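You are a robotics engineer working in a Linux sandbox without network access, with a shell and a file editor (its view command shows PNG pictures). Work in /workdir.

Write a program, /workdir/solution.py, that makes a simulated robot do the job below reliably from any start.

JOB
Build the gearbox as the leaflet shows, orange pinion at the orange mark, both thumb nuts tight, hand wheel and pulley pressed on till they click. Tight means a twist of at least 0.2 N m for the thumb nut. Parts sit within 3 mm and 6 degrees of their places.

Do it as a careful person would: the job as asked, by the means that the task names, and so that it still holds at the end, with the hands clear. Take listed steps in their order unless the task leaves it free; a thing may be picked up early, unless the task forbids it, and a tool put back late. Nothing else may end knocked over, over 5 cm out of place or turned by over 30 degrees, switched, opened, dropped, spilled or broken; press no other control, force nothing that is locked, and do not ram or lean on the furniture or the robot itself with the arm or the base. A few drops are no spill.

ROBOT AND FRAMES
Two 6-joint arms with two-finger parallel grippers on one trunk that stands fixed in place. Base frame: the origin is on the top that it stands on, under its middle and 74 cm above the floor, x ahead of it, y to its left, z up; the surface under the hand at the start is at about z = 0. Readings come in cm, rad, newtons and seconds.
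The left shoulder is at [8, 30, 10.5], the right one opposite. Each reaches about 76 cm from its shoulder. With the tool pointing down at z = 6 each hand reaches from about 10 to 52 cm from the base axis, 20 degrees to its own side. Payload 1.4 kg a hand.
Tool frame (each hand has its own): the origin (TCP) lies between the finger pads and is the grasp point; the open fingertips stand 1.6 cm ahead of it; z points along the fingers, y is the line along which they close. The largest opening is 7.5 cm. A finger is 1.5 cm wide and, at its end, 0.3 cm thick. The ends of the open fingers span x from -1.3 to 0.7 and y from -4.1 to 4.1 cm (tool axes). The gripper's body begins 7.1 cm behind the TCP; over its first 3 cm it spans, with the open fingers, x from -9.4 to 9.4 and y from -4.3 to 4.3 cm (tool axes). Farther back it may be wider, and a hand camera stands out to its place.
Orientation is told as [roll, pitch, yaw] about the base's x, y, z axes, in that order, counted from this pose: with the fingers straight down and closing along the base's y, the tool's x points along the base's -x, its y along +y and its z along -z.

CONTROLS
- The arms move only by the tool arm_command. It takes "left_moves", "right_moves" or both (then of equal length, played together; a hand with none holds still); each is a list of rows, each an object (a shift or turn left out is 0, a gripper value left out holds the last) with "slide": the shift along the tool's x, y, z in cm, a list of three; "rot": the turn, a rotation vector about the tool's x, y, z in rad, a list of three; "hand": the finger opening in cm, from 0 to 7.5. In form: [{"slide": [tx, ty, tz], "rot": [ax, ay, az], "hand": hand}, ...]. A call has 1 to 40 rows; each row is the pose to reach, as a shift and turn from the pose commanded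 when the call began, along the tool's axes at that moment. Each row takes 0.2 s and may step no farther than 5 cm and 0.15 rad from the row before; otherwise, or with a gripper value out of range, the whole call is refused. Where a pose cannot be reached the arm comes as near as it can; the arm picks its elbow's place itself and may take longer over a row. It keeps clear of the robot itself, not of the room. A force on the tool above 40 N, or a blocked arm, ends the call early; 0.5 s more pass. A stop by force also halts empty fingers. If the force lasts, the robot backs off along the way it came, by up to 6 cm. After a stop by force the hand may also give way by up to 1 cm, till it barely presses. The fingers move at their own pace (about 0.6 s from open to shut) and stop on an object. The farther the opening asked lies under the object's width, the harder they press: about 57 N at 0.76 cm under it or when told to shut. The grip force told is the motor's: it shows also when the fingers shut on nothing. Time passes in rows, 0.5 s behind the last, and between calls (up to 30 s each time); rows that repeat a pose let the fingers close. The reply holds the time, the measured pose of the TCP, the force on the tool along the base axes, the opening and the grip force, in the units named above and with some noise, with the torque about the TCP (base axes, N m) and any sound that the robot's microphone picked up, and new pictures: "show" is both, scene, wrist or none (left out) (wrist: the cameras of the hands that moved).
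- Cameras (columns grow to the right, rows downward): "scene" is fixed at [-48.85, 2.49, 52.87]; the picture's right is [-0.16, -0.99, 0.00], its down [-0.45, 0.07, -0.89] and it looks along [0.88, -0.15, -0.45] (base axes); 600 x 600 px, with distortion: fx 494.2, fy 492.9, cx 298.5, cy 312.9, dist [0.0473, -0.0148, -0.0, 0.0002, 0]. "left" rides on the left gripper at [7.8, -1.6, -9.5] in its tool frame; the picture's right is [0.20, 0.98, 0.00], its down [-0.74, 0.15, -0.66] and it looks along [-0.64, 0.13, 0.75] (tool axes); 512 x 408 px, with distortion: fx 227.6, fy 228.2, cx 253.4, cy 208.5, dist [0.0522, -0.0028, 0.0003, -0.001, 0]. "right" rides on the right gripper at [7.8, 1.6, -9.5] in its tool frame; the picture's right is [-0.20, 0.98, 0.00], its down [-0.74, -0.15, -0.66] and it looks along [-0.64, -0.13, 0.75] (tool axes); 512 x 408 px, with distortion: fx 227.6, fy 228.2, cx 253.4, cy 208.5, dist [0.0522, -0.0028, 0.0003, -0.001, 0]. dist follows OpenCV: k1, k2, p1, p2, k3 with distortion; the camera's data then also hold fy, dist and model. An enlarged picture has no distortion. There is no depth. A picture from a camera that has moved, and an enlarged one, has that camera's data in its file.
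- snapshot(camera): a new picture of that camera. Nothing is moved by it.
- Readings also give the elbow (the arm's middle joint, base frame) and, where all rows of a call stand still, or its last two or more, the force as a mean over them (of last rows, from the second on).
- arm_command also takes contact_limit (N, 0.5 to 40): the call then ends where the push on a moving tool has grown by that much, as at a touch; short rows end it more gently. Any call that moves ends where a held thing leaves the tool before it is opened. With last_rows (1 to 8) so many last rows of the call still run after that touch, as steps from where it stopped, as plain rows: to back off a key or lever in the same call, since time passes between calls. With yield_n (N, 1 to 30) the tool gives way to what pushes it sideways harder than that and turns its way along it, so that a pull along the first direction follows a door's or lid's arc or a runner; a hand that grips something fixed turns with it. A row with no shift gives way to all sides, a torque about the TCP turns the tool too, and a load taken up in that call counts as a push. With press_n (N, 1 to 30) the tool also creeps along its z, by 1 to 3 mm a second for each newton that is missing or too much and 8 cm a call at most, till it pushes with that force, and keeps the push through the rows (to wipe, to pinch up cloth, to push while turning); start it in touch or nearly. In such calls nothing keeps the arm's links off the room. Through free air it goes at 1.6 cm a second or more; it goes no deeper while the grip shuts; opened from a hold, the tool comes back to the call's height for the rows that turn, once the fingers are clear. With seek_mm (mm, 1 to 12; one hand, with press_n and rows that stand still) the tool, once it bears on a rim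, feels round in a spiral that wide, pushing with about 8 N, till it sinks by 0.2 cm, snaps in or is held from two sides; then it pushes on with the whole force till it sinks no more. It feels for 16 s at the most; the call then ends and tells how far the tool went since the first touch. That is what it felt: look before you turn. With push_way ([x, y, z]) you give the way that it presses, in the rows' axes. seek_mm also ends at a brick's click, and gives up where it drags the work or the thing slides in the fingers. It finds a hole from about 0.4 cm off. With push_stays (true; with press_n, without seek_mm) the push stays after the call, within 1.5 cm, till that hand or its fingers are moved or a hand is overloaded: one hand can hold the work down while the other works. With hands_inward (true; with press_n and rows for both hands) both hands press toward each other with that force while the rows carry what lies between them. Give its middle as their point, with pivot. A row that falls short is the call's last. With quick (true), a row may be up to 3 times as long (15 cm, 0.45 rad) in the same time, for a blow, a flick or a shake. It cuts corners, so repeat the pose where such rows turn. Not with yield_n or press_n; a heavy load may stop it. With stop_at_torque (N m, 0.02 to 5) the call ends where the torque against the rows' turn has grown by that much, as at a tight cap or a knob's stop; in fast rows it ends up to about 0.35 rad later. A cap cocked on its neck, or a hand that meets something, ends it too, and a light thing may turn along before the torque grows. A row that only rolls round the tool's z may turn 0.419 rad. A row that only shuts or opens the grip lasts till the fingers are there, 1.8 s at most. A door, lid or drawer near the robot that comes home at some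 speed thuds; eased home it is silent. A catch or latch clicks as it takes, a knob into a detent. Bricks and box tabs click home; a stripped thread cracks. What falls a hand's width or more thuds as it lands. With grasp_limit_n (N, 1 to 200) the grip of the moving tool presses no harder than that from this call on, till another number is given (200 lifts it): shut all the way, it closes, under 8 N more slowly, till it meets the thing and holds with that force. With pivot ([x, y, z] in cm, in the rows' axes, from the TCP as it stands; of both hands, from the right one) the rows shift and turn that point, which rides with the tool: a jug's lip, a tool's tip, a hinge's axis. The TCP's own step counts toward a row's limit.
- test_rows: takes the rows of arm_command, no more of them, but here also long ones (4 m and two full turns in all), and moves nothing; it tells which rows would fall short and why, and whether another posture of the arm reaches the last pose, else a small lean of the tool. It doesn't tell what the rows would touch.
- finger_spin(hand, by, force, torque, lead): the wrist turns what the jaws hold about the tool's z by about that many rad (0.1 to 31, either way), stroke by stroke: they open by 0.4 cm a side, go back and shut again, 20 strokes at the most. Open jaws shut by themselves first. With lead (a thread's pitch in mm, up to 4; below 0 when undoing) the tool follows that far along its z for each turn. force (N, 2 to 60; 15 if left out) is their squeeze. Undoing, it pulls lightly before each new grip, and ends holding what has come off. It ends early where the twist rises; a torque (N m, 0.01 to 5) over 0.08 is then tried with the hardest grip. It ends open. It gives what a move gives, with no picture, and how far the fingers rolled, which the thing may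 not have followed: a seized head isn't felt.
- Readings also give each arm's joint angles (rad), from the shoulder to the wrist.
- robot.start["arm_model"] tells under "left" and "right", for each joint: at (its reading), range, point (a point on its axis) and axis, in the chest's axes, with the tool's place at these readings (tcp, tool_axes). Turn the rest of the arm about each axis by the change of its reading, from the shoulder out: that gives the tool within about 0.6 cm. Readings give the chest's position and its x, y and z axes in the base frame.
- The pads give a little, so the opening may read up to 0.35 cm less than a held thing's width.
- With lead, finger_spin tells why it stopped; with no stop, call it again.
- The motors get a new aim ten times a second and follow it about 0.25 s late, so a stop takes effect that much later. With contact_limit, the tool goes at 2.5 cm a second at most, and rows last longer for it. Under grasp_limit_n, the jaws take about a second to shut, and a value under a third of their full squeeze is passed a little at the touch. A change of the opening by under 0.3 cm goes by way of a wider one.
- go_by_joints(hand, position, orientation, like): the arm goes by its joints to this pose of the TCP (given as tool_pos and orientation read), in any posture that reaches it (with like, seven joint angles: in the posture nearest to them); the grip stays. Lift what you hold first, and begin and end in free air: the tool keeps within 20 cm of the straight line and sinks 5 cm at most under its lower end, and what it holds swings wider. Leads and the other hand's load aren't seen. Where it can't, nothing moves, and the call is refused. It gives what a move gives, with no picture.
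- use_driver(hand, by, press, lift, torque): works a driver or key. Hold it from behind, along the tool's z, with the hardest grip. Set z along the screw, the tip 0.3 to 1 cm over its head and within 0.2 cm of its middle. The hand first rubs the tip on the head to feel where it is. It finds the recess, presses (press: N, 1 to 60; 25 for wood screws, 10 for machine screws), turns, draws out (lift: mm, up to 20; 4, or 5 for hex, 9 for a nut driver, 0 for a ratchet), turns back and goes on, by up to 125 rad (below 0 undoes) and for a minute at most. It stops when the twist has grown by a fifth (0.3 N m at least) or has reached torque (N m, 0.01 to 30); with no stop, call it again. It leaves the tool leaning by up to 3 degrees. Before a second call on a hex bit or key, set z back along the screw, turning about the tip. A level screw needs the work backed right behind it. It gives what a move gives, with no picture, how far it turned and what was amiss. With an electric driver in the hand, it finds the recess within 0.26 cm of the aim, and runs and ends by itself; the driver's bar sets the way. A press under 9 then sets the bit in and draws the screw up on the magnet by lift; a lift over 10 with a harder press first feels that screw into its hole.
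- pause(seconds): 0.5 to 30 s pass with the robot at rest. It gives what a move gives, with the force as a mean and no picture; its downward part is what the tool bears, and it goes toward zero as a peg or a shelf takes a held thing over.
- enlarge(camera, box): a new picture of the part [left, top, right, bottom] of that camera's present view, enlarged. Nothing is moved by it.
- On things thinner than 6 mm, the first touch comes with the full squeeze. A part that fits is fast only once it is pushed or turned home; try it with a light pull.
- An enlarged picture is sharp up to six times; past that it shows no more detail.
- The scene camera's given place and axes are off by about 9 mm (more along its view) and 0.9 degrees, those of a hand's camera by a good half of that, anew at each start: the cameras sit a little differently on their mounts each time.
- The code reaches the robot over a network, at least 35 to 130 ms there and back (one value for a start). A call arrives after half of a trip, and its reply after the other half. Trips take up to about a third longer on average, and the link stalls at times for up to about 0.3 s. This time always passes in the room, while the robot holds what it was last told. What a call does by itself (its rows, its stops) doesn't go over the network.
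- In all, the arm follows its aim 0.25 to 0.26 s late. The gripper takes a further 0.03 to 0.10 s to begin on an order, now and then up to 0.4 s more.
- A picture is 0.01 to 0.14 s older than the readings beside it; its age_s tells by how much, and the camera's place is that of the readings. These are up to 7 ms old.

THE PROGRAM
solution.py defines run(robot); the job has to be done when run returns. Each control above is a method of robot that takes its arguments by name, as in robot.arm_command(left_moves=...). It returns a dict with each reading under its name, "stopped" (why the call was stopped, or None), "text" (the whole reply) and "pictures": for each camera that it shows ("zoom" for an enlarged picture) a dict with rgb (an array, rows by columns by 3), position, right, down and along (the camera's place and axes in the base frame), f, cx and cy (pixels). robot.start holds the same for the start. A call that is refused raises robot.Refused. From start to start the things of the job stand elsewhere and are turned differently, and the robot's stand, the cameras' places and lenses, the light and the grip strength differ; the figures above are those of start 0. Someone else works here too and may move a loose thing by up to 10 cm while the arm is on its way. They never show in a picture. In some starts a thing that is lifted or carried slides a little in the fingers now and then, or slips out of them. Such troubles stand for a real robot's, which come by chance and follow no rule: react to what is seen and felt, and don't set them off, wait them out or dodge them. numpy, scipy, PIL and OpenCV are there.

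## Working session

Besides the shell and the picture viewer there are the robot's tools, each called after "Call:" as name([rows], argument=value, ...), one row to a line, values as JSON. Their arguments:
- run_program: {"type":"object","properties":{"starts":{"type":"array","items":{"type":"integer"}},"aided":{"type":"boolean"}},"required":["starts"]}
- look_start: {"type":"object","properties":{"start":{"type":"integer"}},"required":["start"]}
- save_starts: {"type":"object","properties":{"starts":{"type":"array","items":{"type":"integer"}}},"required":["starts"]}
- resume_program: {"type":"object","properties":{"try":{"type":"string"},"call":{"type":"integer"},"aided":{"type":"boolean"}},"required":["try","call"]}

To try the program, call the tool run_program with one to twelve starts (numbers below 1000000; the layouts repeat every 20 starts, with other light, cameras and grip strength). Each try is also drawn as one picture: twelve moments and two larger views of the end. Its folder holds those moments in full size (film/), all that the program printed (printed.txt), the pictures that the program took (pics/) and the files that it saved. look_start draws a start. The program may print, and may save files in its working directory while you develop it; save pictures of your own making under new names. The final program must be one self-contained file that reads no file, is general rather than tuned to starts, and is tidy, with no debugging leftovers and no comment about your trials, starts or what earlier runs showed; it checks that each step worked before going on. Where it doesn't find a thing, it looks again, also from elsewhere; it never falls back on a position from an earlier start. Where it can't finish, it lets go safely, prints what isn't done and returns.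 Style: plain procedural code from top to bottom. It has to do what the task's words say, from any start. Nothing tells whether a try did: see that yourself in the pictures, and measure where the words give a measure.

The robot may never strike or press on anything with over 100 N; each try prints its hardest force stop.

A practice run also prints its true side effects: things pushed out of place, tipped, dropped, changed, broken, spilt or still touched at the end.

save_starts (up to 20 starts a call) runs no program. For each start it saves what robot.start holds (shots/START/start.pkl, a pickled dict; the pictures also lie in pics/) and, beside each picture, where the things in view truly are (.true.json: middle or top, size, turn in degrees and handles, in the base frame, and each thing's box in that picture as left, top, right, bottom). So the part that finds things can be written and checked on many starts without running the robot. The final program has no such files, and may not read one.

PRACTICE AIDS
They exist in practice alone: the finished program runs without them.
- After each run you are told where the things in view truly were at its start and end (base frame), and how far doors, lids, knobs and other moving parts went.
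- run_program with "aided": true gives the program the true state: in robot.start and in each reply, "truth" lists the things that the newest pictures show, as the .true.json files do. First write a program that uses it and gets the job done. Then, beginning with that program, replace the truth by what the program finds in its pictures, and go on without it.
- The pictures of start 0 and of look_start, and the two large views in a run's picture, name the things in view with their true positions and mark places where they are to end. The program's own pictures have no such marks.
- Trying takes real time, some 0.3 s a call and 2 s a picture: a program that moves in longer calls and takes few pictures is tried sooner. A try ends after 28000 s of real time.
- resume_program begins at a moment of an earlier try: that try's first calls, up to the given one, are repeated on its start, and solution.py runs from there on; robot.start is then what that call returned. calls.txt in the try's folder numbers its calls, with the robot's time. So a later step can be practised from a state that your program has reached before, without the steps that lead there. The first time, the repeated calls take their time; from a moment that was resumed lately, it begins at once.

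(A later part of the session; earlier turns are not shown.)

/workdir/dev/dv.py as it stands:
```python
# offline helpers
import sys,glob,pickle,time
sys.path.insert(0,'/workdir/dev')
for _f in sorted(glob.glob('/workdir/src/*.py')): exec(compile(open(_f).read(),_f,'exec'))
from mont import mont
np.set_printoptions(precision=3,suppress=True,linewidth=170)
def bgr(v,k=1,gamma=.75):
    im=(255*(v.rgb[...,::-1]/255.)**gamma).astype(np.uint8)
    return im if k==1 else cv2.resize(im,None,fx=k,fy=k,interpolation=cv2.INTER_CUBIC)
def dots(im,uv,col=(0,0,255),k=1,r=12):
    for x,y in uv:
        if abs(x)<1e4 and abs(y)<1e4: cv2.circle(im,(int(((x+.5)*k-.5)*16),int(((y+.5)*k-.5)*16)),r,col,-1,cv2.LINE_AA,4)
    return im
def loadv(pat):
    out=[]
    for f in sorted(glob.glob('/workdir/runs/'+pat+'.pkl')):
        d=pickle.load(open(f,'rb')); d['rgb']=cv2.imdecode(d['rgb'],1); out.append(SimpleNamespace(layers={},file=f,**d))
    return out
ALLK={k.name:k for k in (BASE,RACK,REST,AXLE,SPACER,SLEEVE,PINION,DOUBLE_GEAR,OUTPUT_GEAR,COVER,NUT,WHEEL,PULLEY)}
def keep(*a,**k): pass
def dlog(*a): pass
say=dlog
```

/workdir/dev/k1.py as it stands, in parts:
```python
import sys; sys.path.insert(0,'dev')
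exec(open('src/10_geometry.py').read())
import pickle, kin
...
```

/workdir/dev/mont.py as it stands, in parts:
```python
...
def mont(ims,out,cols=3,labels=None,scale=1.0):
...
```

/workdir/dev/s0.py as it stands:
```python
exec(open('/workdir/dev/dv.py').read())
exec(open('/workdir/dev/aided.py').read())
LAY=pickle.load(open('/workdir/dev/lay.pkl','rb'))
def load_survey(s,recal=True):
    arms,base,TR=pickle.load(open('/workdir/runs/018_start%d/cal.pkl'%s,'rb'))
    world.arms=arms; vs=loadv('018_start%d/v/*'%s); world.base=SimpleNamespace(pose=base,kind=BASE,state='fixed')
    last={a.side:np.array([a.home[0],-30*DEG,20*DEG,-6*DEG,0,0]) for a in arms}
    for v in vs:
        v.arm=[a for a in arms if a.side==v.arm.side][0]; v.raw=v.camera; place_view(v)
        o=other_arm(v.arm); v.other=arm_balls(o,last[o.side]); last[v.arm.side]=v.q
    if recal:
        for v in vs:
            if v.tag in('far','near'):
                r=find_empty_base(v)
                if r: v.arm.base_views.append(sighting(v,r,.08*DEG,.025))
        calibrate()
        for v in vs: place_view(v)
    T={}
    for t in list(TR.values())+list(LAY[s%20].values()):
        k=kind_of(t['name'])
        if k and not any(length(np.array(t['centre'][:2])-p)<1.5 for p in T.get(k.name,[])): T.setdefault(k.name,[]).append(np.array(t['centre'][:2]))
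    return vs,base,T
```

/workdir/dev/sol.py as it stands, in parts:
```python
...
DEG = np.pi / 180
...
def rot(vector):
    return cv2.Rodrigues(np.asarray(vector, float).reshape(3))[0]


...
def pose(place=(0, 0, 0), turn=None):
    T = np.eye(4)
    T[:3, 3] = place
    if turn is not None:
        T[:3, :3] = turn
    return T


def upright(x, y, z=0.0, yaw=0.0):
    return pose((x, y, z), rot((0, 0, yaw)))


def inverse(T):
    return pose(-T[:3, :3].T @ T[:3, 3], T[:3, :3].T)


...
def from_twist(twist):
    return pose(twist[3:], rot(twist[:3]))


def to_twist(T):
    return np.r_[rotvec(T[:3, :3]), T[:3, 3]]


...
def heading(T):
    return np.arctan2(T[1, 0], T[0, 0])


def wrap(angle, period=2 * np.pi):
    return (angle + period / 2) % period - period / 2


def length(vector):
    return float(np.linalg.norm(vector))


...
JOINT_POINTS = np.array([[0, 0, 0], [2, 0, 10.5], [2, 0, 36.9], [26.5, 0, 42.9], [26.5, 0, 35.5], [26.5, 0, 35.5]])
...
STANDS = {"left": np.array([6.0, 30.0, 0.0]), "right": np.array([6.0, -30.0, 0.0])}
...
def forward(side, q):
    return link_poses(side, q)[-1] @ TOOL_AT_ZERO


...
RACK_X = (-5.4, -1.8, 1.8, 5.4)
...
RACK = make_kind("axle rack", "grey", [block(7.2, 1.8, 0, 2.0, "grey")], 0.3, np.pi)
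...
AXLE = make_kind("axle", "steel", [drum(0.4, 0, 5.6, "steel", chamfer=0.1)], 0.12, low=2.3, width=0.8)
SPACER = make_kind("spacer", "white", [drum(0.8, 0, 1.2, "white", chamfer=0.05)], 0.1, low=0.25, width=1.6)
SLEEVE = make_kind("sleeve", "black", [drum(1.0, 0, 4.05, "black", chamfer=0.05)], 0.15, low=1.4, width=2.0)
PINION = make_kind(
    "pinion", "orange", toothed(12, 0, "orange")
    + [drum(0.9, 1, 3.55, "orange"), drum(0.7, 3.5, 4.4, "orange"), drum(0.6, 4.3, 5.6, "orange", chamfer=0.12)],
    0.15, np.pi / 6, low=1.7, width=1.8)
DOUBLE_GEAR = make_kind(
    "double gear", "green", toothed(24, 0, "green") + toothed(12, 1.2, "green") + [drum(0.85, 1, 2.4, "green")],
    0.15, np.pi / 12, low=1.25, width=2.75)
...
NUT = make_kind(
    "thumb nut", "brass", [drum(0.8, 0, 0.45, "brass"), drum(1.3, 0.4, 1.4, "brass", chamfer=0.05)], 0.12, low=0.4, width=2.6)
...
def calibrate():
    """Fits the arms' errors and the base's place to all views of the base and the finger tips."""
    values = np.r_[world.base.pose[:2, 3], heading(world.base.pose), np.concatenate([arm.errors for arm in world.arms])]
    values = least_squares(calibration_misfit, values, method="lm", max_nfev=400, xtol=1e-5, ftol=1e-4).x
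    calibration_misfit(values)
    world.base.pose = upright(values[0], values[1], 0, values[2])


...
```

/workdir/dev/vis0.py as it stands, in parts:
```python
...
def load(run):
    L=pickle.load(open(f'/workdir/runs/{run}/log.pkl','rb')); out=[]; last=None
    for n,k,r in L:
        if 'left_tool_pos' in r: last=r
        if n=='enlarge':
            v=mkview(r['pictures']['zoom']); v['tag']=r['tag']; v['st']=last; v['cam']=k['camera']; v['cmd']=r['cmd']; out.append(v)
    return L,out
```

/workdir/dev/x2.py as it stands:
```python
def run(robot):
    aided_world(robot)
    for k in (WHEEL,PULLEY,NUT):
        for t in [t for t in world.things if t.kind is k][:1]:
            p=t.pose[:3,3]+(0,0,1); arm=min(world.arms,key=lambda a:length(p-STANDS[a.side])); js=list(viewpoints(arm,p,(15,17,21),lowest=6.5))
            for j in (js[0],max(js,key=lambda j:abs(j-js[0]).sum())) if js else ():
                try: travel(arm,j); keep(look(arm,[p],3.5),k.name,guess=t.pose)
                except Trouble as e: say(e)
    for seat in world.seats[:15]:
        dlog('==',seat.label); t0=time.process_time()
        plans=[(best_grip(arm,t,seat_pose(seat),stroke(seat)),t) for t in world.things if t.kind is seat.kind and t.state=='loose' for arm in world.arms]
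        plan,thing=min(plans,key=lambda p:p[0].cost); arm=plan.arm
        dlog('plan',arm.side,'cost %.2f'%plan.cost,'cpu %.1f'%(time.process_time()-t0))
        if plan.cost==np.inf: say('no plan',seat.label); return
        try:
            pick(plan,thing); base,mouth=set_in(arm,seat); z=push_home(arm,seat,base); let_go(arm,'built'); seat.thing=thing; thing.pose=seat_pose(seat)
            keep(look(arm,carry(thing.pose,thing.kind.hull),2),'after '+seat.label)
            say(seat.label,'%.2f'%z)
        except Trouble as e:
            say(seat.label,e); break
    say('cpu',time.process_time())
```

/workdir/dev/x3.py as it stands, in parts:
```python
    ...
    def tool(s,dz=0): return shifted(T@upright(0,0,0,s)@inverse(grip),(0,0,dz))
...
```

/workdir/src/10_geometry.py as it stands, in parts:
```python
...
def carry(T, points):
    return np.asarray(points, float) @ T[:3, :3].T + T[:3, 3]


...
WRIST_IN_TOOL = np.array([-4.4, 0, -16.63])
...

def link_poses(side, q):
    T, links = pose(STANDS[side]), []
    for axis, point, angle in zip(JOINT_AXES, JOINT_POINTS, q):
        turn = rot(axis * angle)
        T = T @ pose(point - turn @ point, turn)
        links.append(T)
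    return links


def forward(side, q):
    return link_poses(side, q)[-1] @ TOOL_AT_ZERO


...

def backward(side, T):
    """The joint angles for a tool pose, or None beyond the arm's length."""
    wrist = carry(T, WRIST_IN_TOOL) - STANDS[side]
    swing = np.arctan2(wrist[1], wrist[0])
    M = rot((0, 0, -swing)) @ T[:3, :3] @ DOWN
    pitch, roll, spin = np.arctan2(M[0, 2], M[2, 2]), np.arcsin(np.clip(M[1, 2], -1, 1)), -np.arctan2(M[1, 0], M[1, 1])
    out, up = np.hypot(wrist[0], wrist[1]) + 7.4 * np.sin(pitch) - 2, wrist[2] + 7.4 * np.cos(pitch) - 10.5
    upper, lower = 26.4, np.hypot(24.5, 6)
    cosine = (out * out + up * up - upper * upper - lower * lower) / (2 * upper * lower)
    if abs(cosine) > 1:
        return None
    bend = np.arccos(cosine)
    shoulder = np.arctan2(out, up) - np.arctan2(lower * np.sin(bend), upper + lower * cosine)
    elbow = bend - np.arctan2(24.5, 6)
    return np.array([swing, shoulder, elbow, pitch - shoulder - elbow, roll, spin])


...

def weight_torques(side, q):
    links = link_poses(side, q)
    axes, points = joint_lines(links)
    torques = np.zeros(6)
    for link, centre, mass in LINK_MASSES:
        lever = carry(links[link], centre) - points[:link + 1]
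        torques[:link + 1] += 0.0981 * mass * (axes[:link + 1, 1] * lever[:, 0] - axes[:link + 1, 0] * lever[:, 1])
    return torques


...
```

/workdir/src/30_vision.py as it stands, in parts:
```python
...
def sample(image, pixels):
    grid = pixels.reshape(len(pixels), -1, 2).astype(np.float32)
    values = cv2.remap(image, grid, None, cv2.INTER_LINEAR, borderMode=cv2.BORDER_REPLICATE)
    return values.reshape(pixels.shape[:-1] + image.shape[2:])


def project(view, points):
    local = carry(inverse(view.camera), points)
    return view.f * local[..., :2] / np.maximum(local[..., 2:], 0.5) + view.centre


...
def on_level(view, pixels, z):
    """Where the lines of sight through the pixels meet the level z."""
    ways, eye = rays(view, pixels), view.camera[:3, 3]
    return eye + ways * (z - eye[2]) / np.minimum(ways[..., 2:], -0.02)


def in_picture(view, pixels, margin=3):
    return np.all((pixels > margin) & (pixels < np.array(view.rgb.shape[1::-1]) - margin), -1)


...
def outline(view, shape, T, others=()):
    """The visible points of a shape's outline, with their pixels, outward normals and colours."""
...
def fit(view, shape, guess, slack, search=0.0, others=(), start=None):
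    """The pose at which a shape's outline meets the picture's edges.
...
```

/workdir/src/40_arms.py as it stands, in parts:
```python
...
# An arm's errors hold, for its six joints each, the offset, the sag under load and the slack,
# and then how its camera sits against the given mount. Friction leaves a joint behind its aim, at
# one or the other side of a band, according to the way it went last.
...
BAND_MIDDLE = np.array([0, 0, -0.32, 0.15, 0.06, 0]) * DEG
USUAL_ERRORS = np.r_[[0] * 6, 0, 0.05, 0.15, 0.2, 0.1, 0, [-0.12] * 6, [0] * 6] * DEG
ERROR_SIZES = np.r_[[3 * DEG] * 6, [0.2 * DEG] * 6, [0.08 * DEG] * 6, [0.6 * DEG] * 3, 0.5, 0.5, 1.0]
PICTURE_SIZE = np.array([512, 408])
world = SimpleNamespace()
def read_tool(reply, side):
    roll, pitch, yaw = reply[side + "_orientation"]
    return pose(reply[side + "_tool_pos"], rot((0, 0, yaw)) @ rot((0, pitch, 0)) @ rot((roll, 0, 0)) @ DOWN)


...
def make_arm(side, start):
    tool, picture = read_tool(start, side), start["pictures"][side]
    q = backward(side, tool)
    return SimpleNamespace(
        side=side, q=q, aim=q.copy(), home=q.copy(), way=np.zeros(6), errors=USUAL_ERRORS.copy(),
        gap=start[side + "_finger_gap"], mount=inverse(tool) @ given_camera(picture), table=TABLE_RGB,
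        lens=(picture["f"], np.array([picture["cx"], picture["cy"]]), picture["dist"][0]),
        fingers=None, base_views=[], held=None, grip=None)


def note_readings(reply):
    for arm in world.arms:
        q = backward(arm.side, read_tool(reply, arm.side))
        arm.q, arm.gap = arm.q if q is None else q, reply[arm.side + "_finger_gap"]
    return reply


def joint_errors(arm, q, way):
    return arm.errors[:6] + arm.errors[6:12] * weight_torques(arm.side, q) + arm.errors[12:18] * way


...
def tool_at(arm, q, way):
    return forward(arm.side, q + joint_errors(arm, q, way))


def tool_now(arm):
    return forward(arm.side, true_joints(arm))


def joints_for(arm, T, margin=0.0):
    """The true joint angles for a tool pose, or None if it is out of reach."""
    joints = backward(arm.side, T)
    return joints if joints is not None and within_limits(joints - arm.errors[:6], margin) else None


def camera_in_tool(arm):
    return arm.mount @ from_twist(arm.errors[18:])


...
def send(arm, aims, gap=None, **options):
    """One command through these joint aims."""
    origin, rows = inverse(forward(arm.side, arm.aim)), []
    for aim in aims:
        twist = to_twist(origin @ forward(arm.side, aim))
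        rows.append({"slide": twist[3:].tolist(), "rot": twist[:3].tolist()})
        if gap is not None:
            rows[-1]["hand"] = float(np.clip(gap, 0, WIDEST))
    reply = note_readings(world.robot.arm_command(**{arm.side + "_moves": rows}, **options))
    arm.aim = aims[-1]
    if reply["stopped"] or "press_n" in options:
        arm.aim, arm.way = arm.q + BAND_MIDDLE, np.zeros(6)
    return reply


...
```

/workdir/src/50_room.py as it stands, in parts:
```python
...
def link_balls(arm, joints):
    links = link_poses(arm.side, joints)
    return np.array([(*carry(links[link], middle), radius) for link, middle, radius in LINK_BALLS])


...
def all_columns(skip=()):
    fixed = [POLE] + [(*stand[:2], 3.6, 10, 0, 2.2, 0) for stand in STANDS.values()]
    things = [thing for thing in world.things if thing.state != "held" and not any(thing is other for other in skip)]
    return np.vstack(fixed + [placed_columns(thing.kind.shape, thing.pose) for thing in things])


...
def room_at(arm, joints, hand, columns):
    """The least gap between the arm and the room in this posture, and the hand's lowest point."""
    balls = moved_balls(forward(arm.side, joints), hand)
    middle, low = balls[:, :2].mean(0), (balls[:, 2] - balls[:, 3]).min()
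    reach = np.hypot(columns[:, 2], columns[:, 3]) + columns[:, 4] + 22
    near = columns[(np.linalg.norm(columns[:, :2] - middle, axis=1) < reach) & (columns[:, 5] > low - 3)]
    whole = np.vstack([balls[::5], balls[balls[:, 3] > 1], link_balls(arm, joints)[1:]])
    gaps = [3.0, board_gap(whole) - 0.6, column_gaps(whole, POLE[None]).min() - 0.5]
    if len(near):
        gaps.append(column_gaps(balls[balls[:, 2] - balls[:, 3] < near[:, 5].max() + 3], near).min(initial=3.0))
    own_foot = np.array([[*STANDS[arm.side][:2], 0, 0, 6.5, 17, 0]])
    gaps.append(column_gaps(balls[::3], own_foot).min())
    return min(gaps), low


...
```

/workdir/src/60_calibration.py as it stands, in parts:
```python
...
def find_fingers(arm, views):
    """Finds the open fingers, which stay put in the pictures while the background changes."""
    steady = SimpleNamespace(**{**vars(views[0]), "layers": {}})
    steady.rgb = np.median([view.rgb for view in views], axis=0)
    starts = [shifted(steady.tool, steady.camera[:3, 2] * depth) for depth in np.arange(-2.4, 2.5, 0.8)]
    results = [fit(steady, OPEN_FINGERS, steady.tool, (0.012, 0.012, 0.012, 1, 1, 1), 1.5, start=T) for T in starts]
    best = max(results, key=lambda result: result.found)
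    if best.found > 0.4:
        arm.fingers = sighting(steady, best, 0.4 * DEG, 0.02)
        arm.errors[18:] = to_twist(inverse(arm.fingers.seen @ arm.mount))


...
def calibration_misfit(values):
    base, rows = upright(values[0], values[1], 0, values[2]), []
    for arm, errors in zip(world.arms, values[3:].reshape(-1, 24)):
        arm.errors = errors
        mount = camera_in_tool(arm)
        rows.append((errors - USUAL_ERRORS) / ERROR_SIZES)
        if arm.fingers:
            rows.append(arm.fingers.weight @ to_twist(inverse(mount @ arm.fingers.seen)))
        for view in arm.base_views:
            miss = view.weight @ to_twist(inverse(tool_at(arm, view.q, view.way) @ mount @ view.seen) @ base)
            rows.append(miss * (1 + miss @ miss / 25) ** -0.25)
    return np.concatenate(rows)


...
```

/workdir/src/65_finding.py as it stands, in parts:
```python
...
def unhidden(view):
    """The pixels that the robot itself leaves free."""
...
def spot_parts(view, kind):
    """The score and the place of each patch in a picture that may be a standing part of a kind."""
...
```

```bash
cd /workdir; cat > /tmp/a.py <<'E'
exec(open('/workdir/dev/s0.py').read())
np.set_printoptions(precision=1)
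N={SPACER.name:4,SLEEVE.name:2,DOUBLE_GEAR.name:2,NUT.name:2}
old=calibration_misfit
def report(tag,vs,T,marks):
    o=[]
    for v in vs: v.tool=tool_at(v.arm,v.q,v.way); v.camera=v.tool@camera_in_tool(v.arm)
    for a in world.arms:
        e=[min([on_level(x.view,x.pixel,x.z)[:2]-p for p in T.get(x.kind.name,[np.zeros(2)+99])],key=length) for c in marks for x in c if x.view.arm is a]
        e=np.array([d for d in e if length(d)<5]); r=[v.weight@to_twist(inverse(tool_at(a,v.q,v.way)@camera_in_tool(a)@v.seen)@world.base.pose) for v in a.base_views]
        o.append('%s %s±%s %s r%.1f'%(a.side[0],e.mean(0),e.std(0),a.errors[:6]/DEG,np.median(np.linalg.norm(r,axis=1))))
    print(tag,'base',world.base.pose[:2,3]-T['base'][0],*o)
for s in map(int,sys.argv[1:]):
    calibration_misfit=old
    vs,base,T=load_survey(s); marks=[]
    vs=[v for v in vs if v.tag!='zoom']
    for k in (SPACER,PINION,DOUBLE_GEAR,NUT):
        sp=[]
        for v in vs:
            for x in spot_parts(v,k):
                if x.score>.75: x.view=v; x.z=.35*k.height; x.pixel=project(v,x.place+(0,0,x.z)); sp.append(x)
        cl=[]
        for x in sorted(sp,key=lambda x:x.distance):
            c=min(cl,key=lambda c:length(c[0].place-x.place),default=None)
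            if c and length(c[0].place-x.place)<1+.03*x.distance: c.append(x)
            else: cl.append([x])
        marks+=[c for c in cl if len(c)>2]
    report('%d 0'%s,vs,T,marks)
    def calibration_misfit(values):
        rows=[old(values)]
        for v in vs: v.camera=tool_at(v.arm,v.q,v.way)@camera_in_tool(v.arm)
        for c in marks:
            P=np.array([on_level(x.view,x.pixel,x.z) for x in c]); m=np.average(P,0,[x.distance**-4 for x in c])
            for x in c:
                r=(project(x.view,m)-x.pixel)/(x.view.f*(.15*DEG+.05/x.distance)); rows.append(r*(1+r@r/9)**-.25)
        return np.concatenate(rows)
    t0=time.process_time(); calibrate(); report('%d 1'%s,vs,T,marks); print('    cpu %.1f'%(time.process_time()-t0),sum(map(len,marks)))
E
python3 /tmp/a.py 40 44 53 55 59 46
```

```text
40 0 base [0.9 0.2] l [0.2 0.9]±[0. 0.] [ 1.1  0.3 -1.5 -0.2  1.  -0.6] r3.4 r [0.9 0.5]±[0.2 0.2] [ 0.8 -0.6 -0.1 -2.3 -0.1 -3. ] r2.4
40 1 base [0.9 0.3] l [0.4 0.9]±[0. 0.] [ 1.2  0.1 -1.3 -0.3  1.1 -0.5] r3.4 r [0.8 0.6]±[0.2 0.2] [ 0.9 -0.4 -0.3 -2.2 -0.1 -3. ] r2.5
    cpu 3.1 37
44 0 base [-0.3  0.4] l [-0.5  0.6]±[0.4 0.4] [ 0.7 -0.   0.3  2.3 -2.8 -0.5] r3.3 r [-0.1  0.8]±[0.5 0.3] [ 2.8 -0.1 -0.9 -1.   2.3 -2.1] r3.3
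44 1 base [-0.4  0.4] l [-0.5  0.6]±[0.5 0.4] [ 0.7 -0.   0.3  2.4 -2.7 -0.7] r3.5 r [-0.2  0.8]±[0.5 0.3] [ 2.7 -0.  -1.2 -0.9  2.2 -2. ] r3.2
    cpu 3.4 70
53 0 base [-0.9 -0.6] l [-0.6 -1.3]±[0.8 0.3] [-1.5 -0.9  0.2 -2.3  2.3 -1.7] r3.5 r [-0.7 -1. ]±[0.8 0.3] [-1.2 -0.9  1.   1.7  1.3 -1.4] r3.5
53 1 base [-0.9 -0.6] l [-0.7 -1.2]±[0.7 0.3] [-1.4 -1.3  1.  -2.5  2.3 -1.9] r4.4 r [-0.8 -1. ]±[0.7 0.3] [-1.  -0.3  1.   1.8  1.3 -1.4] r3.9
    cpu 3.8 76
55 0 base [-0.  -2.4] l [ 0.5 -2.9]±[1.4 0.8] [-4.4 -0.3 -2.3 -6.4 -1.1  0.9] r6.2 r [-0.8 -2.5]±[1.3 0.8] [-4.6 -0.6  1.2  2.7  0.3 -3.3] r2.5
55 1 base [-0.1 -2.4] l [ 0.4 -2.8]±[1.4 0.8] [-4.5 -0.4 -1.5 -6.6 -1.   1.1] r5.9 r [-0.9 -2.5]±[1.2 0.8] [-4.5 -0.7  1.2  2.7  0.3 -3.1] r2.4
    cpu 4.2 51
59 0 base [ 2.3 -0.2] l [ 2.3 -0.2]±[0.3 0.3] [-0.5 -0.5 -0.9 -4.5  0.8  1.4] r2.3 r [2.6 0.9]±[0.5 0.9] [-0.8  0.9 -2.6 -0.7  0.8  0. ] r1.6
59 1 base [ 2.3 -0.5] l [ 2.3 -0.5]±[0.5 0.3] [-1.3 -0.7 -1.2 -4.6  0.9  0.9] r2.4 r [ 1.9 -0.5]±[0.2 0.4] [-1.2 -0.5  0.1 -1.9  0.3  0.6] r3.4
    cpu 3.4 54
46 0 base [ 1.7 -1. ] l [ 2.  -1.2]±[0.5 0.5] [-2.5 -0.7 -0.7 -6.2  0.1  2.1] r5.1 r [ 1.  -0.9]±[1.  0.8] [-3.3 -0.1  0.5  0.6 -1.6  2.5] r4.2
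46 1 base [ 1.7 -1.2] l [ 1.8 -1.4]±[0.6 0.6] [-2.4 -0.4 -0.5 -6.3  0.4  2.6] r7.1 r [ 0.9 -1.1]±[1.  0.8] [-3.5 -0.8  1.2  0.3 -1.7  2.6] r4.7
    cpu 5.3 79
```

```bash
cd /workdir; cat > /tmp/a.py <<'E'
exec(open('/workdir/dev/s0.py').read())
np.set_printoptions(precision=1)
for s in map(int,sys.argv[1:]):
    vs,base,T=load_survey(s); TR=pickle.load(open('/workdir/runs/018_start%d/cal.pkl'%s,'rb'))[2]
    b=[t for t in TR.values() if t['name']=='gearbox base'][0]; B=upright(*b['centre'][:2],0,b['yaw']*DEG)
    if abs(wrap(heading(B)-heading(base)))>1: B=B@upright(0,0,0,np.pi)
    for a in world.arms:
      for sz in ([1e-3]*5,[3,3,1e-3,1e-3,1e-3],[3,3,3,1e-3,1e-3],[3,3,3,.05,.05]):
        def f(x,full=False):
            a.errors=x[:24]; m=camera_in_tool(a); S=pose(STANDS[a.side]); D=S@pose(x[24:27],rot((*x[27:],0)))@inverse(S)
            r=[(x[:24]-USUAL_ERRORS)/ERROR_SIZES,x[24:]/sz,a.fingers.weight@to_twist(inverse(m@a.fingers.seen))]
            for v in a.base_views:
                e=v.weight@to_twist(inverse(D@tool_at(a,v.q,v.way)@m@v.seen)@B); r.append(e*(1+e@e/25)**-.25)
            if full: return np.array([(D@tool_at(a,v.q,v.way)-forward(a.side,v.q))[:3,3] for v in a.base_views])
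            return np.concatenate(r)
        R=least_squares(f,np.r_[a.errors,np.zeros(5)],method='lm',xtol=1e-5,ftol=1e-4); x=R.x
        print(s,a.side[0],len(a.base_views),'chi %4.0f'%(2*R.cost),x[:6]/DEG,x[24:27],x[27:]/DEG,'tcp',f(x,1).mean(0),f(x,1).std(0))
E
python3 /tmp/a.py 55 59 46 44
```

```text
55 l 14 chi 1304 [-2.8 -5.8  7.1 -8.7 -0.5  0. ] [-0.  0.  0.] [ 0.1 -0.1] tcp [-0.5 -1.6 -0.1] [0.7 0.3 0.6]
55 l 14 chi  521 [-0.9  0.8 -3.7 -6.3 -1.1  0.4] [-2.9  1.   0. ] [ 0.2 -0.1] tcp [-1.6 -1.6  1. ] [1.  0.5 0.7]
55 l 14 chi  483 [-0.8  1.  -1.4 -7.5 -1.   0.2] [-3.   1.   0.8] [ 0.2 -0.1] tcp [-1.5 -1.6  1.2] [1.  0.6 0.8]
55 l 14 chi  386 [-0.9 -0.6 -1.5 -7.2 -1.1 -0. ] [-3.   1.1  0.8] [1.8 0.4] tcp [-1.6 -1.8  1.2] [0.9 0.5 0.7]
55 r 12 chi  537 [-1.   2.7 -2.2  2.8  0.3 -3.7] [ 0.  0. -0.] [-0.1  0.1] tcp [ 0.1 -0.8 -0.3] [0.3 0.3 0.3]
55 r 12 chi   94 [-0.5 -0.5  1.   2.7  0.2 -3. ] [ 1.3  0.4 -0. ] [0. 0.] tcp [ 0.4 -0.6 -0.5] [0.4 0.5 0.4]
55 r 12 chi   88 [-0.5 -0.5  0.1  3.2  0.2 -3.1] [ 1.2  0.4 -0.3] [0. 0.] tcp [ 0.4 -0.6 -0.5] [0.4 0.5 0.4]
55 r 12 chi   87 [-0.5 -0.6  0.1  3.2  0.2 -3.1] [ 1.2  0.4 -0.2] [0.  0.1] tcp [ 0.4 -0.7 -0.5] [0.4 0.5 0.4]
59 l 11 chi  874 [ 2.1 -4.9  1.4 -3.5  0.8  2.1] [-0. -0.  0.] [ 0.  -0.1] tcp [-0.   0.5 -0. ] [0.2 0.3 0.1]
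59 l 11 chi  106 [ 0.7 -0.5 -0.9 -4.5  0.8  1.4] [-2.  -0.3 -0. ] [-0.1 -0. ] tcp [-0.5  0.6  0.3] [0.4 0.8 0.3]
59 l 11 chi  106 [ 0.6 -0.5 -1.1 -4.4  0.8  1.4] [-2.  -0.3 -0.1] [-0.1 -0. ] tcp [-0.5  0.6  0.3] [0.4 0.8 0.3]
59 l 11 chi  100 [ 0.6 -0.7 -1.1 -4.4  0.8  1.3] [-2.1 -0.3 -0.1] [-0.3  0. ] tcp [-0.5  0.6  0.3] [0.4 0.8 0.3]
59 r 4 chi   30 [ 0.7 -0.8 -0.4 -0.9  0.4  0.4] [-0.  0. -0.] [-0. -0.] tcp [-0.2  0.5  0.2] [0.2 0.2 0.3]
59 r 4 chi   12 [ 0.3 -0.1 -1.8 -1.3  0.8  0. ] [-0.7  0.1  0. ] [ 0. -0.] tcp [-0.3  0.6  0.2] [0.1 0.2 0.4]
59 r 4 chi   12 [ 0.2 -0.1 -0.7 -2.1  0.8 -0.1] [-0.8  0.2  0.4] [ 0. -0.] tcp [-0.3  0.6  0.2] [0.1 0.1 0.4]
59 r 4 chi    7 [ 0.4  1.3 -1.2 -1.5  0.4  0.5] [-0.3  0.1 -0.1] [ 0.5 -1.1] tcp [-0.3  0.6  0.2] [0.2 0.1 0.3]
46 l 11 chi 1042 [-2.5 -5.6  5.7 -5.8  0.5 -0.7] [-0.  0.  0.] [-0.  -0.1] tcp [-0.1 -1.2  0.1] [0.6 0.4 0.4]
46 l 11 chi  279 [-0.7 -0.3 -0.5 -6.3  0.3  1.5] [-2.5  0.4  0. ] [ 0.2 -0. ] tcp [-0.8 -1.2  0.4] [0.8 1.  0.4]
46 l 11 chi  252 [-0.5 -0.3  2.3 -8.1  0.3  1.5] [-2.5  0.4  0.8] [0.2 0. ] tcp [-0.8 -1.2  0.4] [0.8 1.  0.4]
46 l 11 chi  171 [-0.2 -1.3  1.7 -7.5  0.4  1.6] [-2.8  0.5  0.8] [1.4 1.1] tcp [-0.8 -1.3  0.5] [0.8 1.  0.5]
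46 r 13 chi  177 [-0.9 -0.2  0.6  0.6 -1.6  2.5] [ 0. -0.  0.] [-0.1 -0.1] tcp [-0.4 -0.3 -0.4] [0.2 0.2 0.2]
46 r 13 chi  128 [-0.7  0.6 -0.6  0.8 -1.7  3.1] [ 0.1 -0.4  0. ] [-0.1 -0.2] tcp [-0.4 -0.3 -0.3] [0.2 0.2 0.3]
46 r 13 chi  128 [-0.7  0.6 -0.6  0.8 -1.7  3.1] [ 0.1 -0.4  0. ] [-0.1 -0.2] tcp [-0.4 -0.3 -0.3] [0.2 0.2 0.3]
46 r 13 chi   67 [-0.7  0.7 -0.6  0.8 -1.8  3.2] [ 0.2 -0.4 -0.1] [-0.3 -0.9] tcp [-0.5 -0.3 -0.4] [0.2 0.2 0.3]
44 l 11 chi  331 [ 0.8  1.2 -1.2  2.4 -3.1  1.1] [ 0. -0. -0.] [ 0.  -0.1] tcp [ 0.7  1.1 -0.4] [0.5 0.2 0.4]
44 l 11 chi   98 [-0.1 -0.5  1.   2.2 -2.8 -0.7] [ 1.  -0.4 -0. ] [ 0.1 -0.2] tcp [ 0.9  0.9 -0.7] [0.5 0.1 0.3]
44 l 11 chi   97 [-0.1 -0.4  0.4  2.5 -2.8 -0.7] [ 1.  -0.4 -0.2] [ 0.1 -0.2] tcp [ 0.9  0.9 -0.7] [0.5 0.1 0.3]
44 l 11 chi   53 [-0.2  0.3 -0.   2.7 -2.9 -0.7] [ 1.  -0.4 -0.1] [ 0.1 -0.9] tcp [ 0.8  0.8 -0.7] [0.5 0.1 0.3]
44 r 11 chi   95 [ 1.6 -0.2 -0.9 -0.9  2.2 -2.2] [-0.  0.  0.] [-0.1 -0.2] tcp [ 0.3  0.1 -0. ] [0.1 0.2 0.2]
44 r 11 chi   90 [ 1.3 -0.2 -0.7 -0.9  2.3 -2.4] [-0.1  0.1  0. ] [-0.1 -0.2] tcp [ 0.3  0.1 -0. ] [0.1 0.2 0.2]
44 r 11 chi   88 [ 1.3 -0.2  0.2 -1.2  2.2 -2.4] [-0.1  0.1  0.2] [-0.1 -0.2] tcp [0.3 0.1 0. ] [0.1 0.2 0.2]
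44 r 11 chi   36 [ 1.2  0.3 -0.9 -1.   2.2 -2.6] [-0.1  0.1  0. ] [-0.2 -0.8] tcp [ 0.2  0.2 -0. ] [0.1 0.3 0.1]
```

```bash
cd /workdir; cat > /tmp/a.py <<'E'
exec(open('/workdir/dev/s0.py').read())
np.set_printoptions(precision=1)
JP=JOINT_POINTS.copy()
for s,side in ((55,0),(46,0),(46,1),(53,0),(53,1),(41,0),(41,1),(44,1)):
    vs,base,T=load_survey(s); TR=pickle.load(open('/workdir/runs/018_start%d/cal.pkl'%s,'rb'))[2]
    b=[t for t in TR.values() if t['name']=='gearbox base'][0]; B=upright(*b['centre'][:2],0,b['yaw']*DEG)
    if abs(wrap(heading(B)-heading(base)))>1: B=B@upright(0,0,0,np.pi)
    a=world.arms[side]; e0=a.errors.copy(); o=1e-4
    for name,sz in (('stand',[3,3,3,.05,.05]+[o]*13),('stand+tool',[3,3,3,.05,.05]+[.05]*3+[2]*3+[o]*7),('stand+scale',[3,3,3,.05,.05]+[o]*6+[.03]*6+[o]),('stand+rad',[3,3,3,.05,.05]+[o]*12+[.03])):
        def f(x,full=False):
            a.errors=x[:24]; m=camera_in_tool(a); S=pose(STANDS[a.side]); D=S@pose(x[24:27],rot((*x[27:29],0)))@inverse(S); E=from_twist(x[29:35])
            r=[(x[:24]-USUAL_ERRORS)/ERROR_SIZES,x[24:]/sz,a.fingers.weight@to_twist(inverse(m@a.fingers.seen))]
            for v in a.base_views:
                j=v.q+joint_errors(a,v.q,v.way)+x[35:41]*(v.q-(0,0,0,-.5,0,0)); R=rot((0,0,j[0])); L=S@pose(turn=R@rot((x[41],0,0))@R.T)@inverse(S)
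                e=v.weight@to_twist(inverse(D@L@forward(a.side,j)@E@m@v.seen)@B); r.append(e*(1+e@e/25)**-.25)
            return np.concatenate(r)
        R=least_squares(f,np.r_[e0,np.zeros(18)],method='lm',xtol=1e-5,ftol=1e-4); x=R.x
        print(s,a.side[0],len(a.base_views),'%-11s chi %4.0f'%(name,2*R.cost),x[:6]/DEG,x[24:27],x[27:29]/DEG,*((x[29:32]/DEG,x[32:35]) if 'tool' in name else (x[35:41]*100,) if 'scale' in name else (x[41:]/DEG,) if 'rad' in name else (x[6:18]/DEG*10,)))
E
python3 /tmp/a.py
```

```text
55 l 14 stand       chi  385 [-0.9 -0.6 -1.5 -7.2 -1.1 -0. ] [-3.   1.1  0.8] [1.8 0.4] [ 0.   0.1  2.3 -3.5 -3.7 -0.  -2.2 -0.3 -0.7 -0.9 -2.2  0.1]
55 l 14 stand+tool  chi  345 [-0.8 -0.4 -1.5 -7.2 -1.2 -0.1] [-3.2  1.2  1.5] [1.8 0.5] [ 0.8 -0.4 -0.1] [0.3 0.  0.6]
55 l 14 stand+scale chi  326 [-0.7 -1.6 -0.9 -6.6 -1.3 -0.4] [-2.6  1.   0.3] [1.7 0.3] [ 1.   0.2 -0.6 -0.8  1.6 -0.4]
55 l 14 stand+rad   chi  373 [-0.9 -0.8 -1.1 -7.3 -0.8 -0.2] [-2.9  1.3  0.9] [1.8 0.6] [0.4]
46 l 11 stand       chi  171 [-0.2 -1.3  1.7 -7.5  0.4  1.6] [-2.8  0.5  0.8] [1.4 1.1] [-0.  -0.4 -1.3  3.   0.1 -0.  -1.9 -0.2 -0.4  0.3 -0.  -0.8]
46 l 11 stand+tool  chi  165 [-0.1 -1.2  1.7 -7.6  0.4  0.8] [-2.9  0.5  1. ] [1.5 1.2] [ 0.6 -0.2  0.7] [0.1 0.1 0.1]
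46 l 11 stand+scale chi  168 [-0.2 -0.7  1.7 -7.4  0.4  1.6] [-2.8  0.5  0.8] [1.4 1.1] [ 0.1  1.7 -0.1 -0.5  0.1 -0. ]
46 l 11 stand+rad   chi  147 [-0.2 -1.   1.6 -7.7  0.7  1.6] [-2.7  0.6  0.9] [1.1 1. ] [0.5]
46 r 13 stand       chi   67 [-0.7  0.7 -0.6  0.7 -1.8  3.2] [ 0.2 -0.4 -0.1] [-0.3 -0.9] [-0.   0.4  0.5  1.8  3.3 -0.  -1.8 -0.4 -0.2 -0.1 -0.9 -0.3]
46 r 13 stand+tool  chi   64 [-0.7  0.7 -0.7  0.8 -1.9  1.6] [ 0.2 -0.4 -0.2] [-0.2 -0.9] [0.  0.3 1.4] [-0.   0.2 -0. ]
46 r 13 stand+scale chi   59 [-0.6  0.5 -0.3  0.2 -1.8  3.1] [ 0.2 -0.4  0.1] [-0.2 -1. ] [-0.  -0.4 -0.3  0.4 -0.5 -0. ]
46 r 13 stand+rad   chi   67 [-0.7  0.7 -0.5  0.8 -1.8  3.2] [ 0.2 -0.4 -0.1] [-0.2 -0.9] [-0.]
53 l 10 stand       chi   47 [ 0.6  0.4 -0.8 -2.1  2.1 -2.1] [-1.   0.4  0.1] [ 0.3 -1.1] [ 0.   0.5  1.   2.   6.3  0.  -1.8 -0.8 -0.4 -0.4 -0.8 -0.3]
53 l 10 stand+tool  chi   34 [ 0.6  0.2 -0.8 -2.1  2.1 -1.2] [-0.9  0.3 -0.3] [ 0.2 -1. ] [ 0.3  0.2 -1.1] [-0.2 -0.  -0.3]
53 l 10 stand+scale chi   29 [ 0.6  0.6 -0.3 -2.   2.2 -2.1] [-1.   0.3  0.2] [ 0.3 -1. ] [-0.2  0.  -0.5 -0.7 -1.2  0.2]
53 l 10 stand+rad   chi   47 [ 0.7  0.3 -0.9 -2.   2.1 -2. ] [-1.   0.3  0.1] [ 0.4 -1.1] [-0.1]
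53 r 11 stand       chi   51 [ 0.5  0.6 -0.5  2.8  1.1 -2. ] [ 1.3  0.2 -0.5] [-0.1 -1.2] [-0.  -0.3  0.6  0.1  3.4  0.  -2.1 -0.7 -0.7 -0.5 -1.3 -0.7]
53 r 11 stand+tool  chi   48 [ 0.4  0.4 -0.1  2.6  1.1 -1. ] [ 1.3  0.2 -0.7] [-0.  -1.3] [ 0.   0.2 -0.9] [-0.1 -0.1 -0.2]
53 r 11 stand+scale chi   42 [ 0.4  0.6 -0.5  2.8  1.1 -2.1] [ 1.3  0.2 -0.5] [ 0.  -1.4] [-0.2 -0.7 -1.5 -0.5 -1.3  0. ]
53 r 11 stand+rad   chi   50 [ 0.4  0.5 -0.4  2.8  1.1 -2. ] [ 1.3  0.2 -0.5] [-0.1 -1.1] [-0.1]
41 l 13 stand       chi   91 [-0.1  0.5  0.3 -1.7 -0.2 -4.5] [-0.2  0.4 -0.1] [ 0.3 -1.4] [-0.   0.4  0.5  0.6  0.4 -0.  -1.5 -0.7 -0.6 -0.8 -0.8 -0.8]
41 l 13 stand+tool  chi   82 [-0.1  0.5  0.  -1.6 -0.2 -2.5] [-0.2  0.4 -0.1] [ 0.1 -1.5] [ 0.1  0.8 -2.3] [-0.1 -0.1  0.1]
41 l 13 stand+scale chi   86 [-0.1  0.5 -0.1 -1.6 -0.3 -4.6] [-0.2  0.4 -0.1] [ 0.3 -1.4] [ 0.1 -0.2 -0.1  0.1  0.3  0.2]
41 l 13 stand+rad   chi   91 [-0.1  0.5  0.2 -1.7 -0.3 -4.5] [-0.2  0.4 -0.1] [ 0.3 -1.4] [-0.]
41 r 13 stand       chi  134 [ 0.7  0.5 -0.8 -2.5  3.3 -1.9] [-0.9  0.3  0.5] [-0.3 -0.8] [ 0.   0.4  1.5  2.4  3.9  0.  -1.7 -0.2 -0.6 -0.2 -0.6 -0.6]
41 r 13 stand+tool  chi  132 [ 0.7  0.5 -1.  -2.4  3.3 -1.1] [-0.8  0.3  0.5] [-0.3 -0.8] [ 0.2 -0.1 -1. ] [-0. -0.  0.]
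41 r 13 stand+scale chi  130 [ 0.7  0.7 -1.2 -2.5  3.3 -1.8] [-0.9  0.3  0.5] [-0.3 -0.8] [-0.1 -0.1 -0.4 -0.1 -0.4  0.1]
41 r 13 stand+rad   chi  134 [ 0.7  0.5 -0.8 -2.5  3.3 -1.9] [-0.9  0.3  0.5] [-0.3 -0.8] [0.]
44 r 11 stand       chi   36 [ 1.2  0.3 -0.9 -1.   2.2 -2.6] [-0.1  0.1  0. ] [-0.2 -0.8] [ 0.   0.3  1.7  1.9  1.2  0.  -1.9 -0.7 -0.5 -0.3 -0.5 -0.4]
44 r 11 stand+tool  chi   34 [ 1.1  0.3 -0.9 -1.1  2.2 -1.5] [-0.1  0.1  0. ] [-0.2 -0.8] [-0.3  0.  -1.3] [ 0.  -0.1 -0. ]
44 r 11 stand+scale chi   34 [ 1.2  0.6 -0.8 -1.1  2.2 -2.5] [-0.2  0.1  0. ] [-0.2 -0.9] [-0.3  0.2  0.  -0.1 -0.1  0.1]
44 r 11 stand+rad   chi   36 [ 1.2  0.3 -0.9 -1.   2.2 -2.6] [-0.1  0.1  0. ] [-0.2 -0.8] [-0.]
```

```bash
cd /workdir; python3 - <<'E'
import re
def sub(p,pairs):
    s=open(p).read()
    for a,b in pairs:
        assert a in s,(p,a); s=s.replace(a,b)
    open(p,'w').write(s)
sub('src/10_geometry.py',[
('def link_poses(side, q):\n    T, links = pose(STANDS[side]), []','def link_poses(stand, q):\n    T, links = stand, []'),
('def forward(side, q):\n    return link_poses(side, q)','def forward(stand, q):\n    return link_poses(stand, q)'),
('def backward(side, T):','def backward(stand, T):'),
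('    wrist = carry(T, WRIST_IN_TOOL) - STANDS[side]\n','    T = inverse(stand) @ T\n    wrist = carry(T, WRIST_IN_TOOL)\n'),
('def weight_torques(side, q):\n    links = link_poses(side, q)','def weight_torques(q):\n    links = link_poses(np.eye(4), q)'),
])
sub('src/40_arms.py',[
('''# and then how its camera sits against the given mount. Friction''','''# then how its camera sits against the given mount, and how its stand sits on the table. Friction'''),
('USUAL_ERRORS = np.r_[[0] * 6, 0, 0.05, 0.15, 0.2, 0.1, 0, [-0.12] * 6, [0] * 6] * DEG\nERROR_SIZES = np.r_[[3 * DEG] * 6, [0.2 * DEG] * 6, [0.08 * DEG] * 6, [0.6 * DEG] * 3, 0.5, 0.5, 1.0]',
 'USUAL_ERRORS = np.r_[[0] * 6, 0, 0.04, 0.1, 0.17, 0.25, 0, -0.18, [-0.06] * 5, [0] * 12] * DEG\nERROR_SIZES = np.r_[np.r_[1, 1, 1.2, 4, 3, 3, [0.15] * 6, [0.05] * 6, [0.6] * 3] * DEG, 0.5, 0.5, 1, DEG, DEG, 1e-4, 2, 2, 1]'),
('''    q = backward(side, tool)
''','''    stand = pose(STANDS[side])
    q = backward(stand, tool)
'''),
('side=side, q=q, aim','side=side, nominal=stand, stand=stand, q=q, aim'),
('q = backward(arm.side, read_tool(reply, arm.side))','q = backward(arm.nominal, read_tool(reply, arm.side))'),
('weight_torques(arm.side, q)','weight_torques(q)'),
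('return forward(arm.side, q + joint_errors','return forward(arm.stand, q + joint_errors'),
('return forward(arm.side, true_joints','return forward(arm.stand, true_joints'),
('joints = backward(arm.side, T)','joints = backward(arm.stand, T)'),
('from_twist(arm.errors[18:])','from_twist(arm.errors[18:24])'),
('inverse(forward(arm.side, arm.aim))','inverse(forward(arm.nominal, arm.aim))'),
('origin @ forward(arm.side, aim)','origin @ forward(arm.nominal, aim)'),
])
for p in('src/50_room.py','src/60_calibration.py'):
    s=open(p).read(); s=s.replace('forward(arm.side','forward(arm.stand').replace('link_poses(arm.side','link_poses(arm.stand').replace('STANDS[arm.side][:2]','arm.stand[:2, 3]').replace('STANDS[arm.side]','arm.stand[:3, 3]'); open(p,'w').write(s)
sub('src/50_room.py',[('(*stand[:2], 3.6, 10, 0, 2.2, 0) for stand in STANDS.values()','(*arm.stand[:2, 3], 3.6, 10, 0, 2.2, 0) for arm in world.arms')])
sub('src/60_calibration.py',[('arm.errors[18:] =','arm.errors[18:24] ='),('reshape(-1, 24)','reshape(2, -1)'),
('        arm.errors = errors\n','        arm.errors, arm.stand = errors, arm.nominal @ from_twist(errors[24:])\n'),
('        if arm.fingers:\n','        rows.append((tool_at(arm, arm.home, 0) - forward(arm.nominal, arm.home))[:3, 3] / 0.5)\n        if arm.fingers:\n')])
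sub('dev/s0.py',[("    last={","    for a in arms: a.errors=np.r_[a.errors,np.zeros(6)]; a.stand=a.nominal=pose(STANDS[a.side])\n    last={")])
E
cat > /tmp/a.py <<'E'
exec(open('/workdir/dev/s0.py').read())
np.set_printoptions(precision=1)
for s in (40,41,42,43,44,45,46,50,53,55,56,59):
    t0=time.process_time(); vs,base,T=load_survey(s); B=world.base.pose; o=[]
    for a in world.arms:
        r=[v.weight@to_twist(inverse(tool_at(a,v.q,v.way)@camera_in_tool(a)@v.seen)@B) for v in a.base_views]
        e=[min([x.place[:2]-p for p in T[k.name]],key=length) for k in (SPACER,PINION,DOUBLE_GEAR) for v in vs if v.arm is a and v.tag!='zoom' for x in spot_parts(v,k) if x.score>.75]
        e=np.array([d for d in e if length(d)<4])
        o.append('%s r%.1f/%.0f %s±%s home%s tilt%s'%(a.side[0],np.median(np.linalg.norm(r,axis=1)),np.linalg.norm(r,axis=1).max(),e.mean(0),e.std(0),(tool_at(a,a.home,0)-forward(a.nominal,a.home))[:3,3],a.errors[24:26]/DEG))
    print(s,B[:2,3]-T['base'][0],*o)
E
python3 /tmp/a.py
```

```text
40 [0.1 0.1] l r1.6/5 [0.1 0.1]±[0. 0.] home[-0.  -0.1  0.3] tilt[ 0.2 -0.8] r r2.3/4 [0.2 0.1]±[0.2 0.2] home[ 0.1  0.  -0.2] tilt[-0.2 -0.3]
41 [0.  0.2] l r2.1/5 [0.1 0. ]±[0.2 0.2] home[ 0.1  0.1 -0.1] tilt[ 0.2 -1.4] r r2.8/7 [0.1 0.1]±[0.2 0.2] home[-0.  -0.2  0.2] tilt[-0.3 -0.8]
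42 [-0.1 -0.2] l r1.3/2 [ 1.4 -1.3]±[0. 0.] home[-0.1  0.3  0.3] tilt[ 0.8 -0.1] r r1.7/2 [-0.  -0.1]±[0.1 0.1] home[ 0.  -0.2  0.1] tilt[ 0.1 -1.1]
43 [-0.  -0.1] l r2.1/2 [ 0.1 -0.3]±[0.3 0.2] home[-0.2  0.1 -0.5] tilt[ 0.2 -1. ] r r1.5/3 [ 0.2 -0.2]±[0.5 0.3] home[ 0.  -0.1  0.1] tilt[-0.1 -0.8]
44 [-0.  0.] l r1.5/3 [-0. -0.]±[0.1 0.1] home[-0.   0.1  0.2] tilt[ 0.1 -0.8] r r1.3/3 [0.1 0. ]±[0.1 0.1] home[-0.  -0.1  0.1] tilt[-0.2 -0.8]
45 [-0.  -0.1] l r1.2/2 [ 0.1 -0.2]±[0.1 0.1] home[-0.1  0.  -0.4] tilt[ 0.2 -0.3] r r1.7/3 [ 0.1 -0.1]±[0.2 0.2] home[ 0.1 -0.   0.1] tilt[-0.2 -1. ]
46 [ 0.1 -0.1] l r3.2/13 [ 0.2 -0.1]±[0.2 0.3] home[0.1 0.  0.3] tilt[1.3 1. ] r r1.9/3 [0.  0.1]±[0.2 0.1] home[0.  0.  0.1] tilt[-0.3 -0.9]
50 [-0.1 -0.1] l r1.9/3 [ 0.3 -0.2]±[0.3 0.2] home[-0.1  0.1 -0.3] tilt[ 1.2 -1. ] r r1.7/6 [ 0.1 -0.1]±[0.7 0.3] home[-0.1 -0.2  0. ] tilt[ 0.  -0.6]
53 [-0.   0.2] l r1.6/3 [ 0.2 -0.3]±[0.2 0.3] home[ 0.1 -0.1  0.2] tilt[ 0.3 -1. ] r r1.8/4 [0.1 0.2]±[0.2 0.1] home[-0.1  0.   0.2] tilt[-0.1 -1.2]
55 [ 0.1 -0.2] l r4.7/19 [ 0.5 -0.4]±[0.5 0.3] home[0.  0.3 0.5] tilt[1.6 0.3] r r2.2/5 [ 0.2 -0.1]±[0.2 0.3] home[ 0.1 -0.3  0.1] tilt[0.  0.1]
56 [ 0.  -0.1] l r0.8/1 [ 0.1 -0.1]±[0.1 0.1] home[0.  0.1 0. ] tilt[ 0.  -0.4] r r3.1/5 [ 0.2 -0.1]±[0.4 0.2] home[ 0.  -0.   0.1] tilt[-0.4 -0.9]
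59 [ 0.8 -1. ] l r2.8/7 [ 0.9 -1. ]±[0.2 0.2] home[-0.2  0.8 -0.6] tilt[-0.3 -0. ] r r1.0/1 [ 0.8 -0.7]±[0.1 0.2] home[ 0.3 -0.8  0. ] tilt[ 0.1 -0.9]
```

```bash
cd /workdir; sed -i 's/\[-0.06\] \* 5, \[0\] \* 12\]/[-0.06] * 5, [0] * 7, -0.7, [0] * 4]/' src/40_arms.py; cat > /tmp/a.py <<'E'
exec(open('/workdir/dev/s0.py').read())
ims=[]
for s in (41,44,53,56,50,43):
    vs,base,T=load_survey(s); A=np.array(T['axle']); m=A.mean(0); d=A[-1]-A[0]; R=upright(*m,0,np.arctan2(d[1],d[0]))
    good=[v for v in vs if in_picture(v,project(v,carry(R,RACK.hull))).all() and sample(unhidden(v),project(v,carry(R,RACK.hull))).min()>.5]
    good.sort(key=lambda v:length(v.camera[:3,3]-R[:3,3])/v.f)
    for v in good[:1]:
        r=fit(v,RACK.shape,R,(.01,.01,.03,.5,.5,.1),.5); im=bgr(v,3); dots(im,outline(v,RACK.shape,r.pose).pixels,k=3)
        for x in RACK_X: dots(im,outline(v,AXLE.shape,r.pose@pose((x,0,.4))).pixels,(0,255,0),k=3,r=8)
        c=np.int32(project(v,R[:3,3]+(0,0,2))*3); im=np.pad(im,((330,330),(330,330),(0,0)))[c[1]+80:c[1]+580,c[0]:c[0]+660]; ims.append(im); print(s,len(A),r.found,(inverse(R)@r.pose)[:3,3])
mont(ims,'/tmp/m.png',3)
E
python3 /tmp/a.py
```

```text
41 4 0.4253731343283582 [-0.303  0.278 -0.026]
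44 4 0.291044776119403 [-0.136 -0.172 -0.013]
53 4 0.41044776119402987 [ 0.301  0.112 -0.009]
56 4 0.5223880597014925 [ 0.024 -0.062 -0.023]
50 4 0.4552238805970149 [0.043 0.071 0.006]
43 4 0.7910447761194029 [ 0.107 -0.054 -0.126]
```

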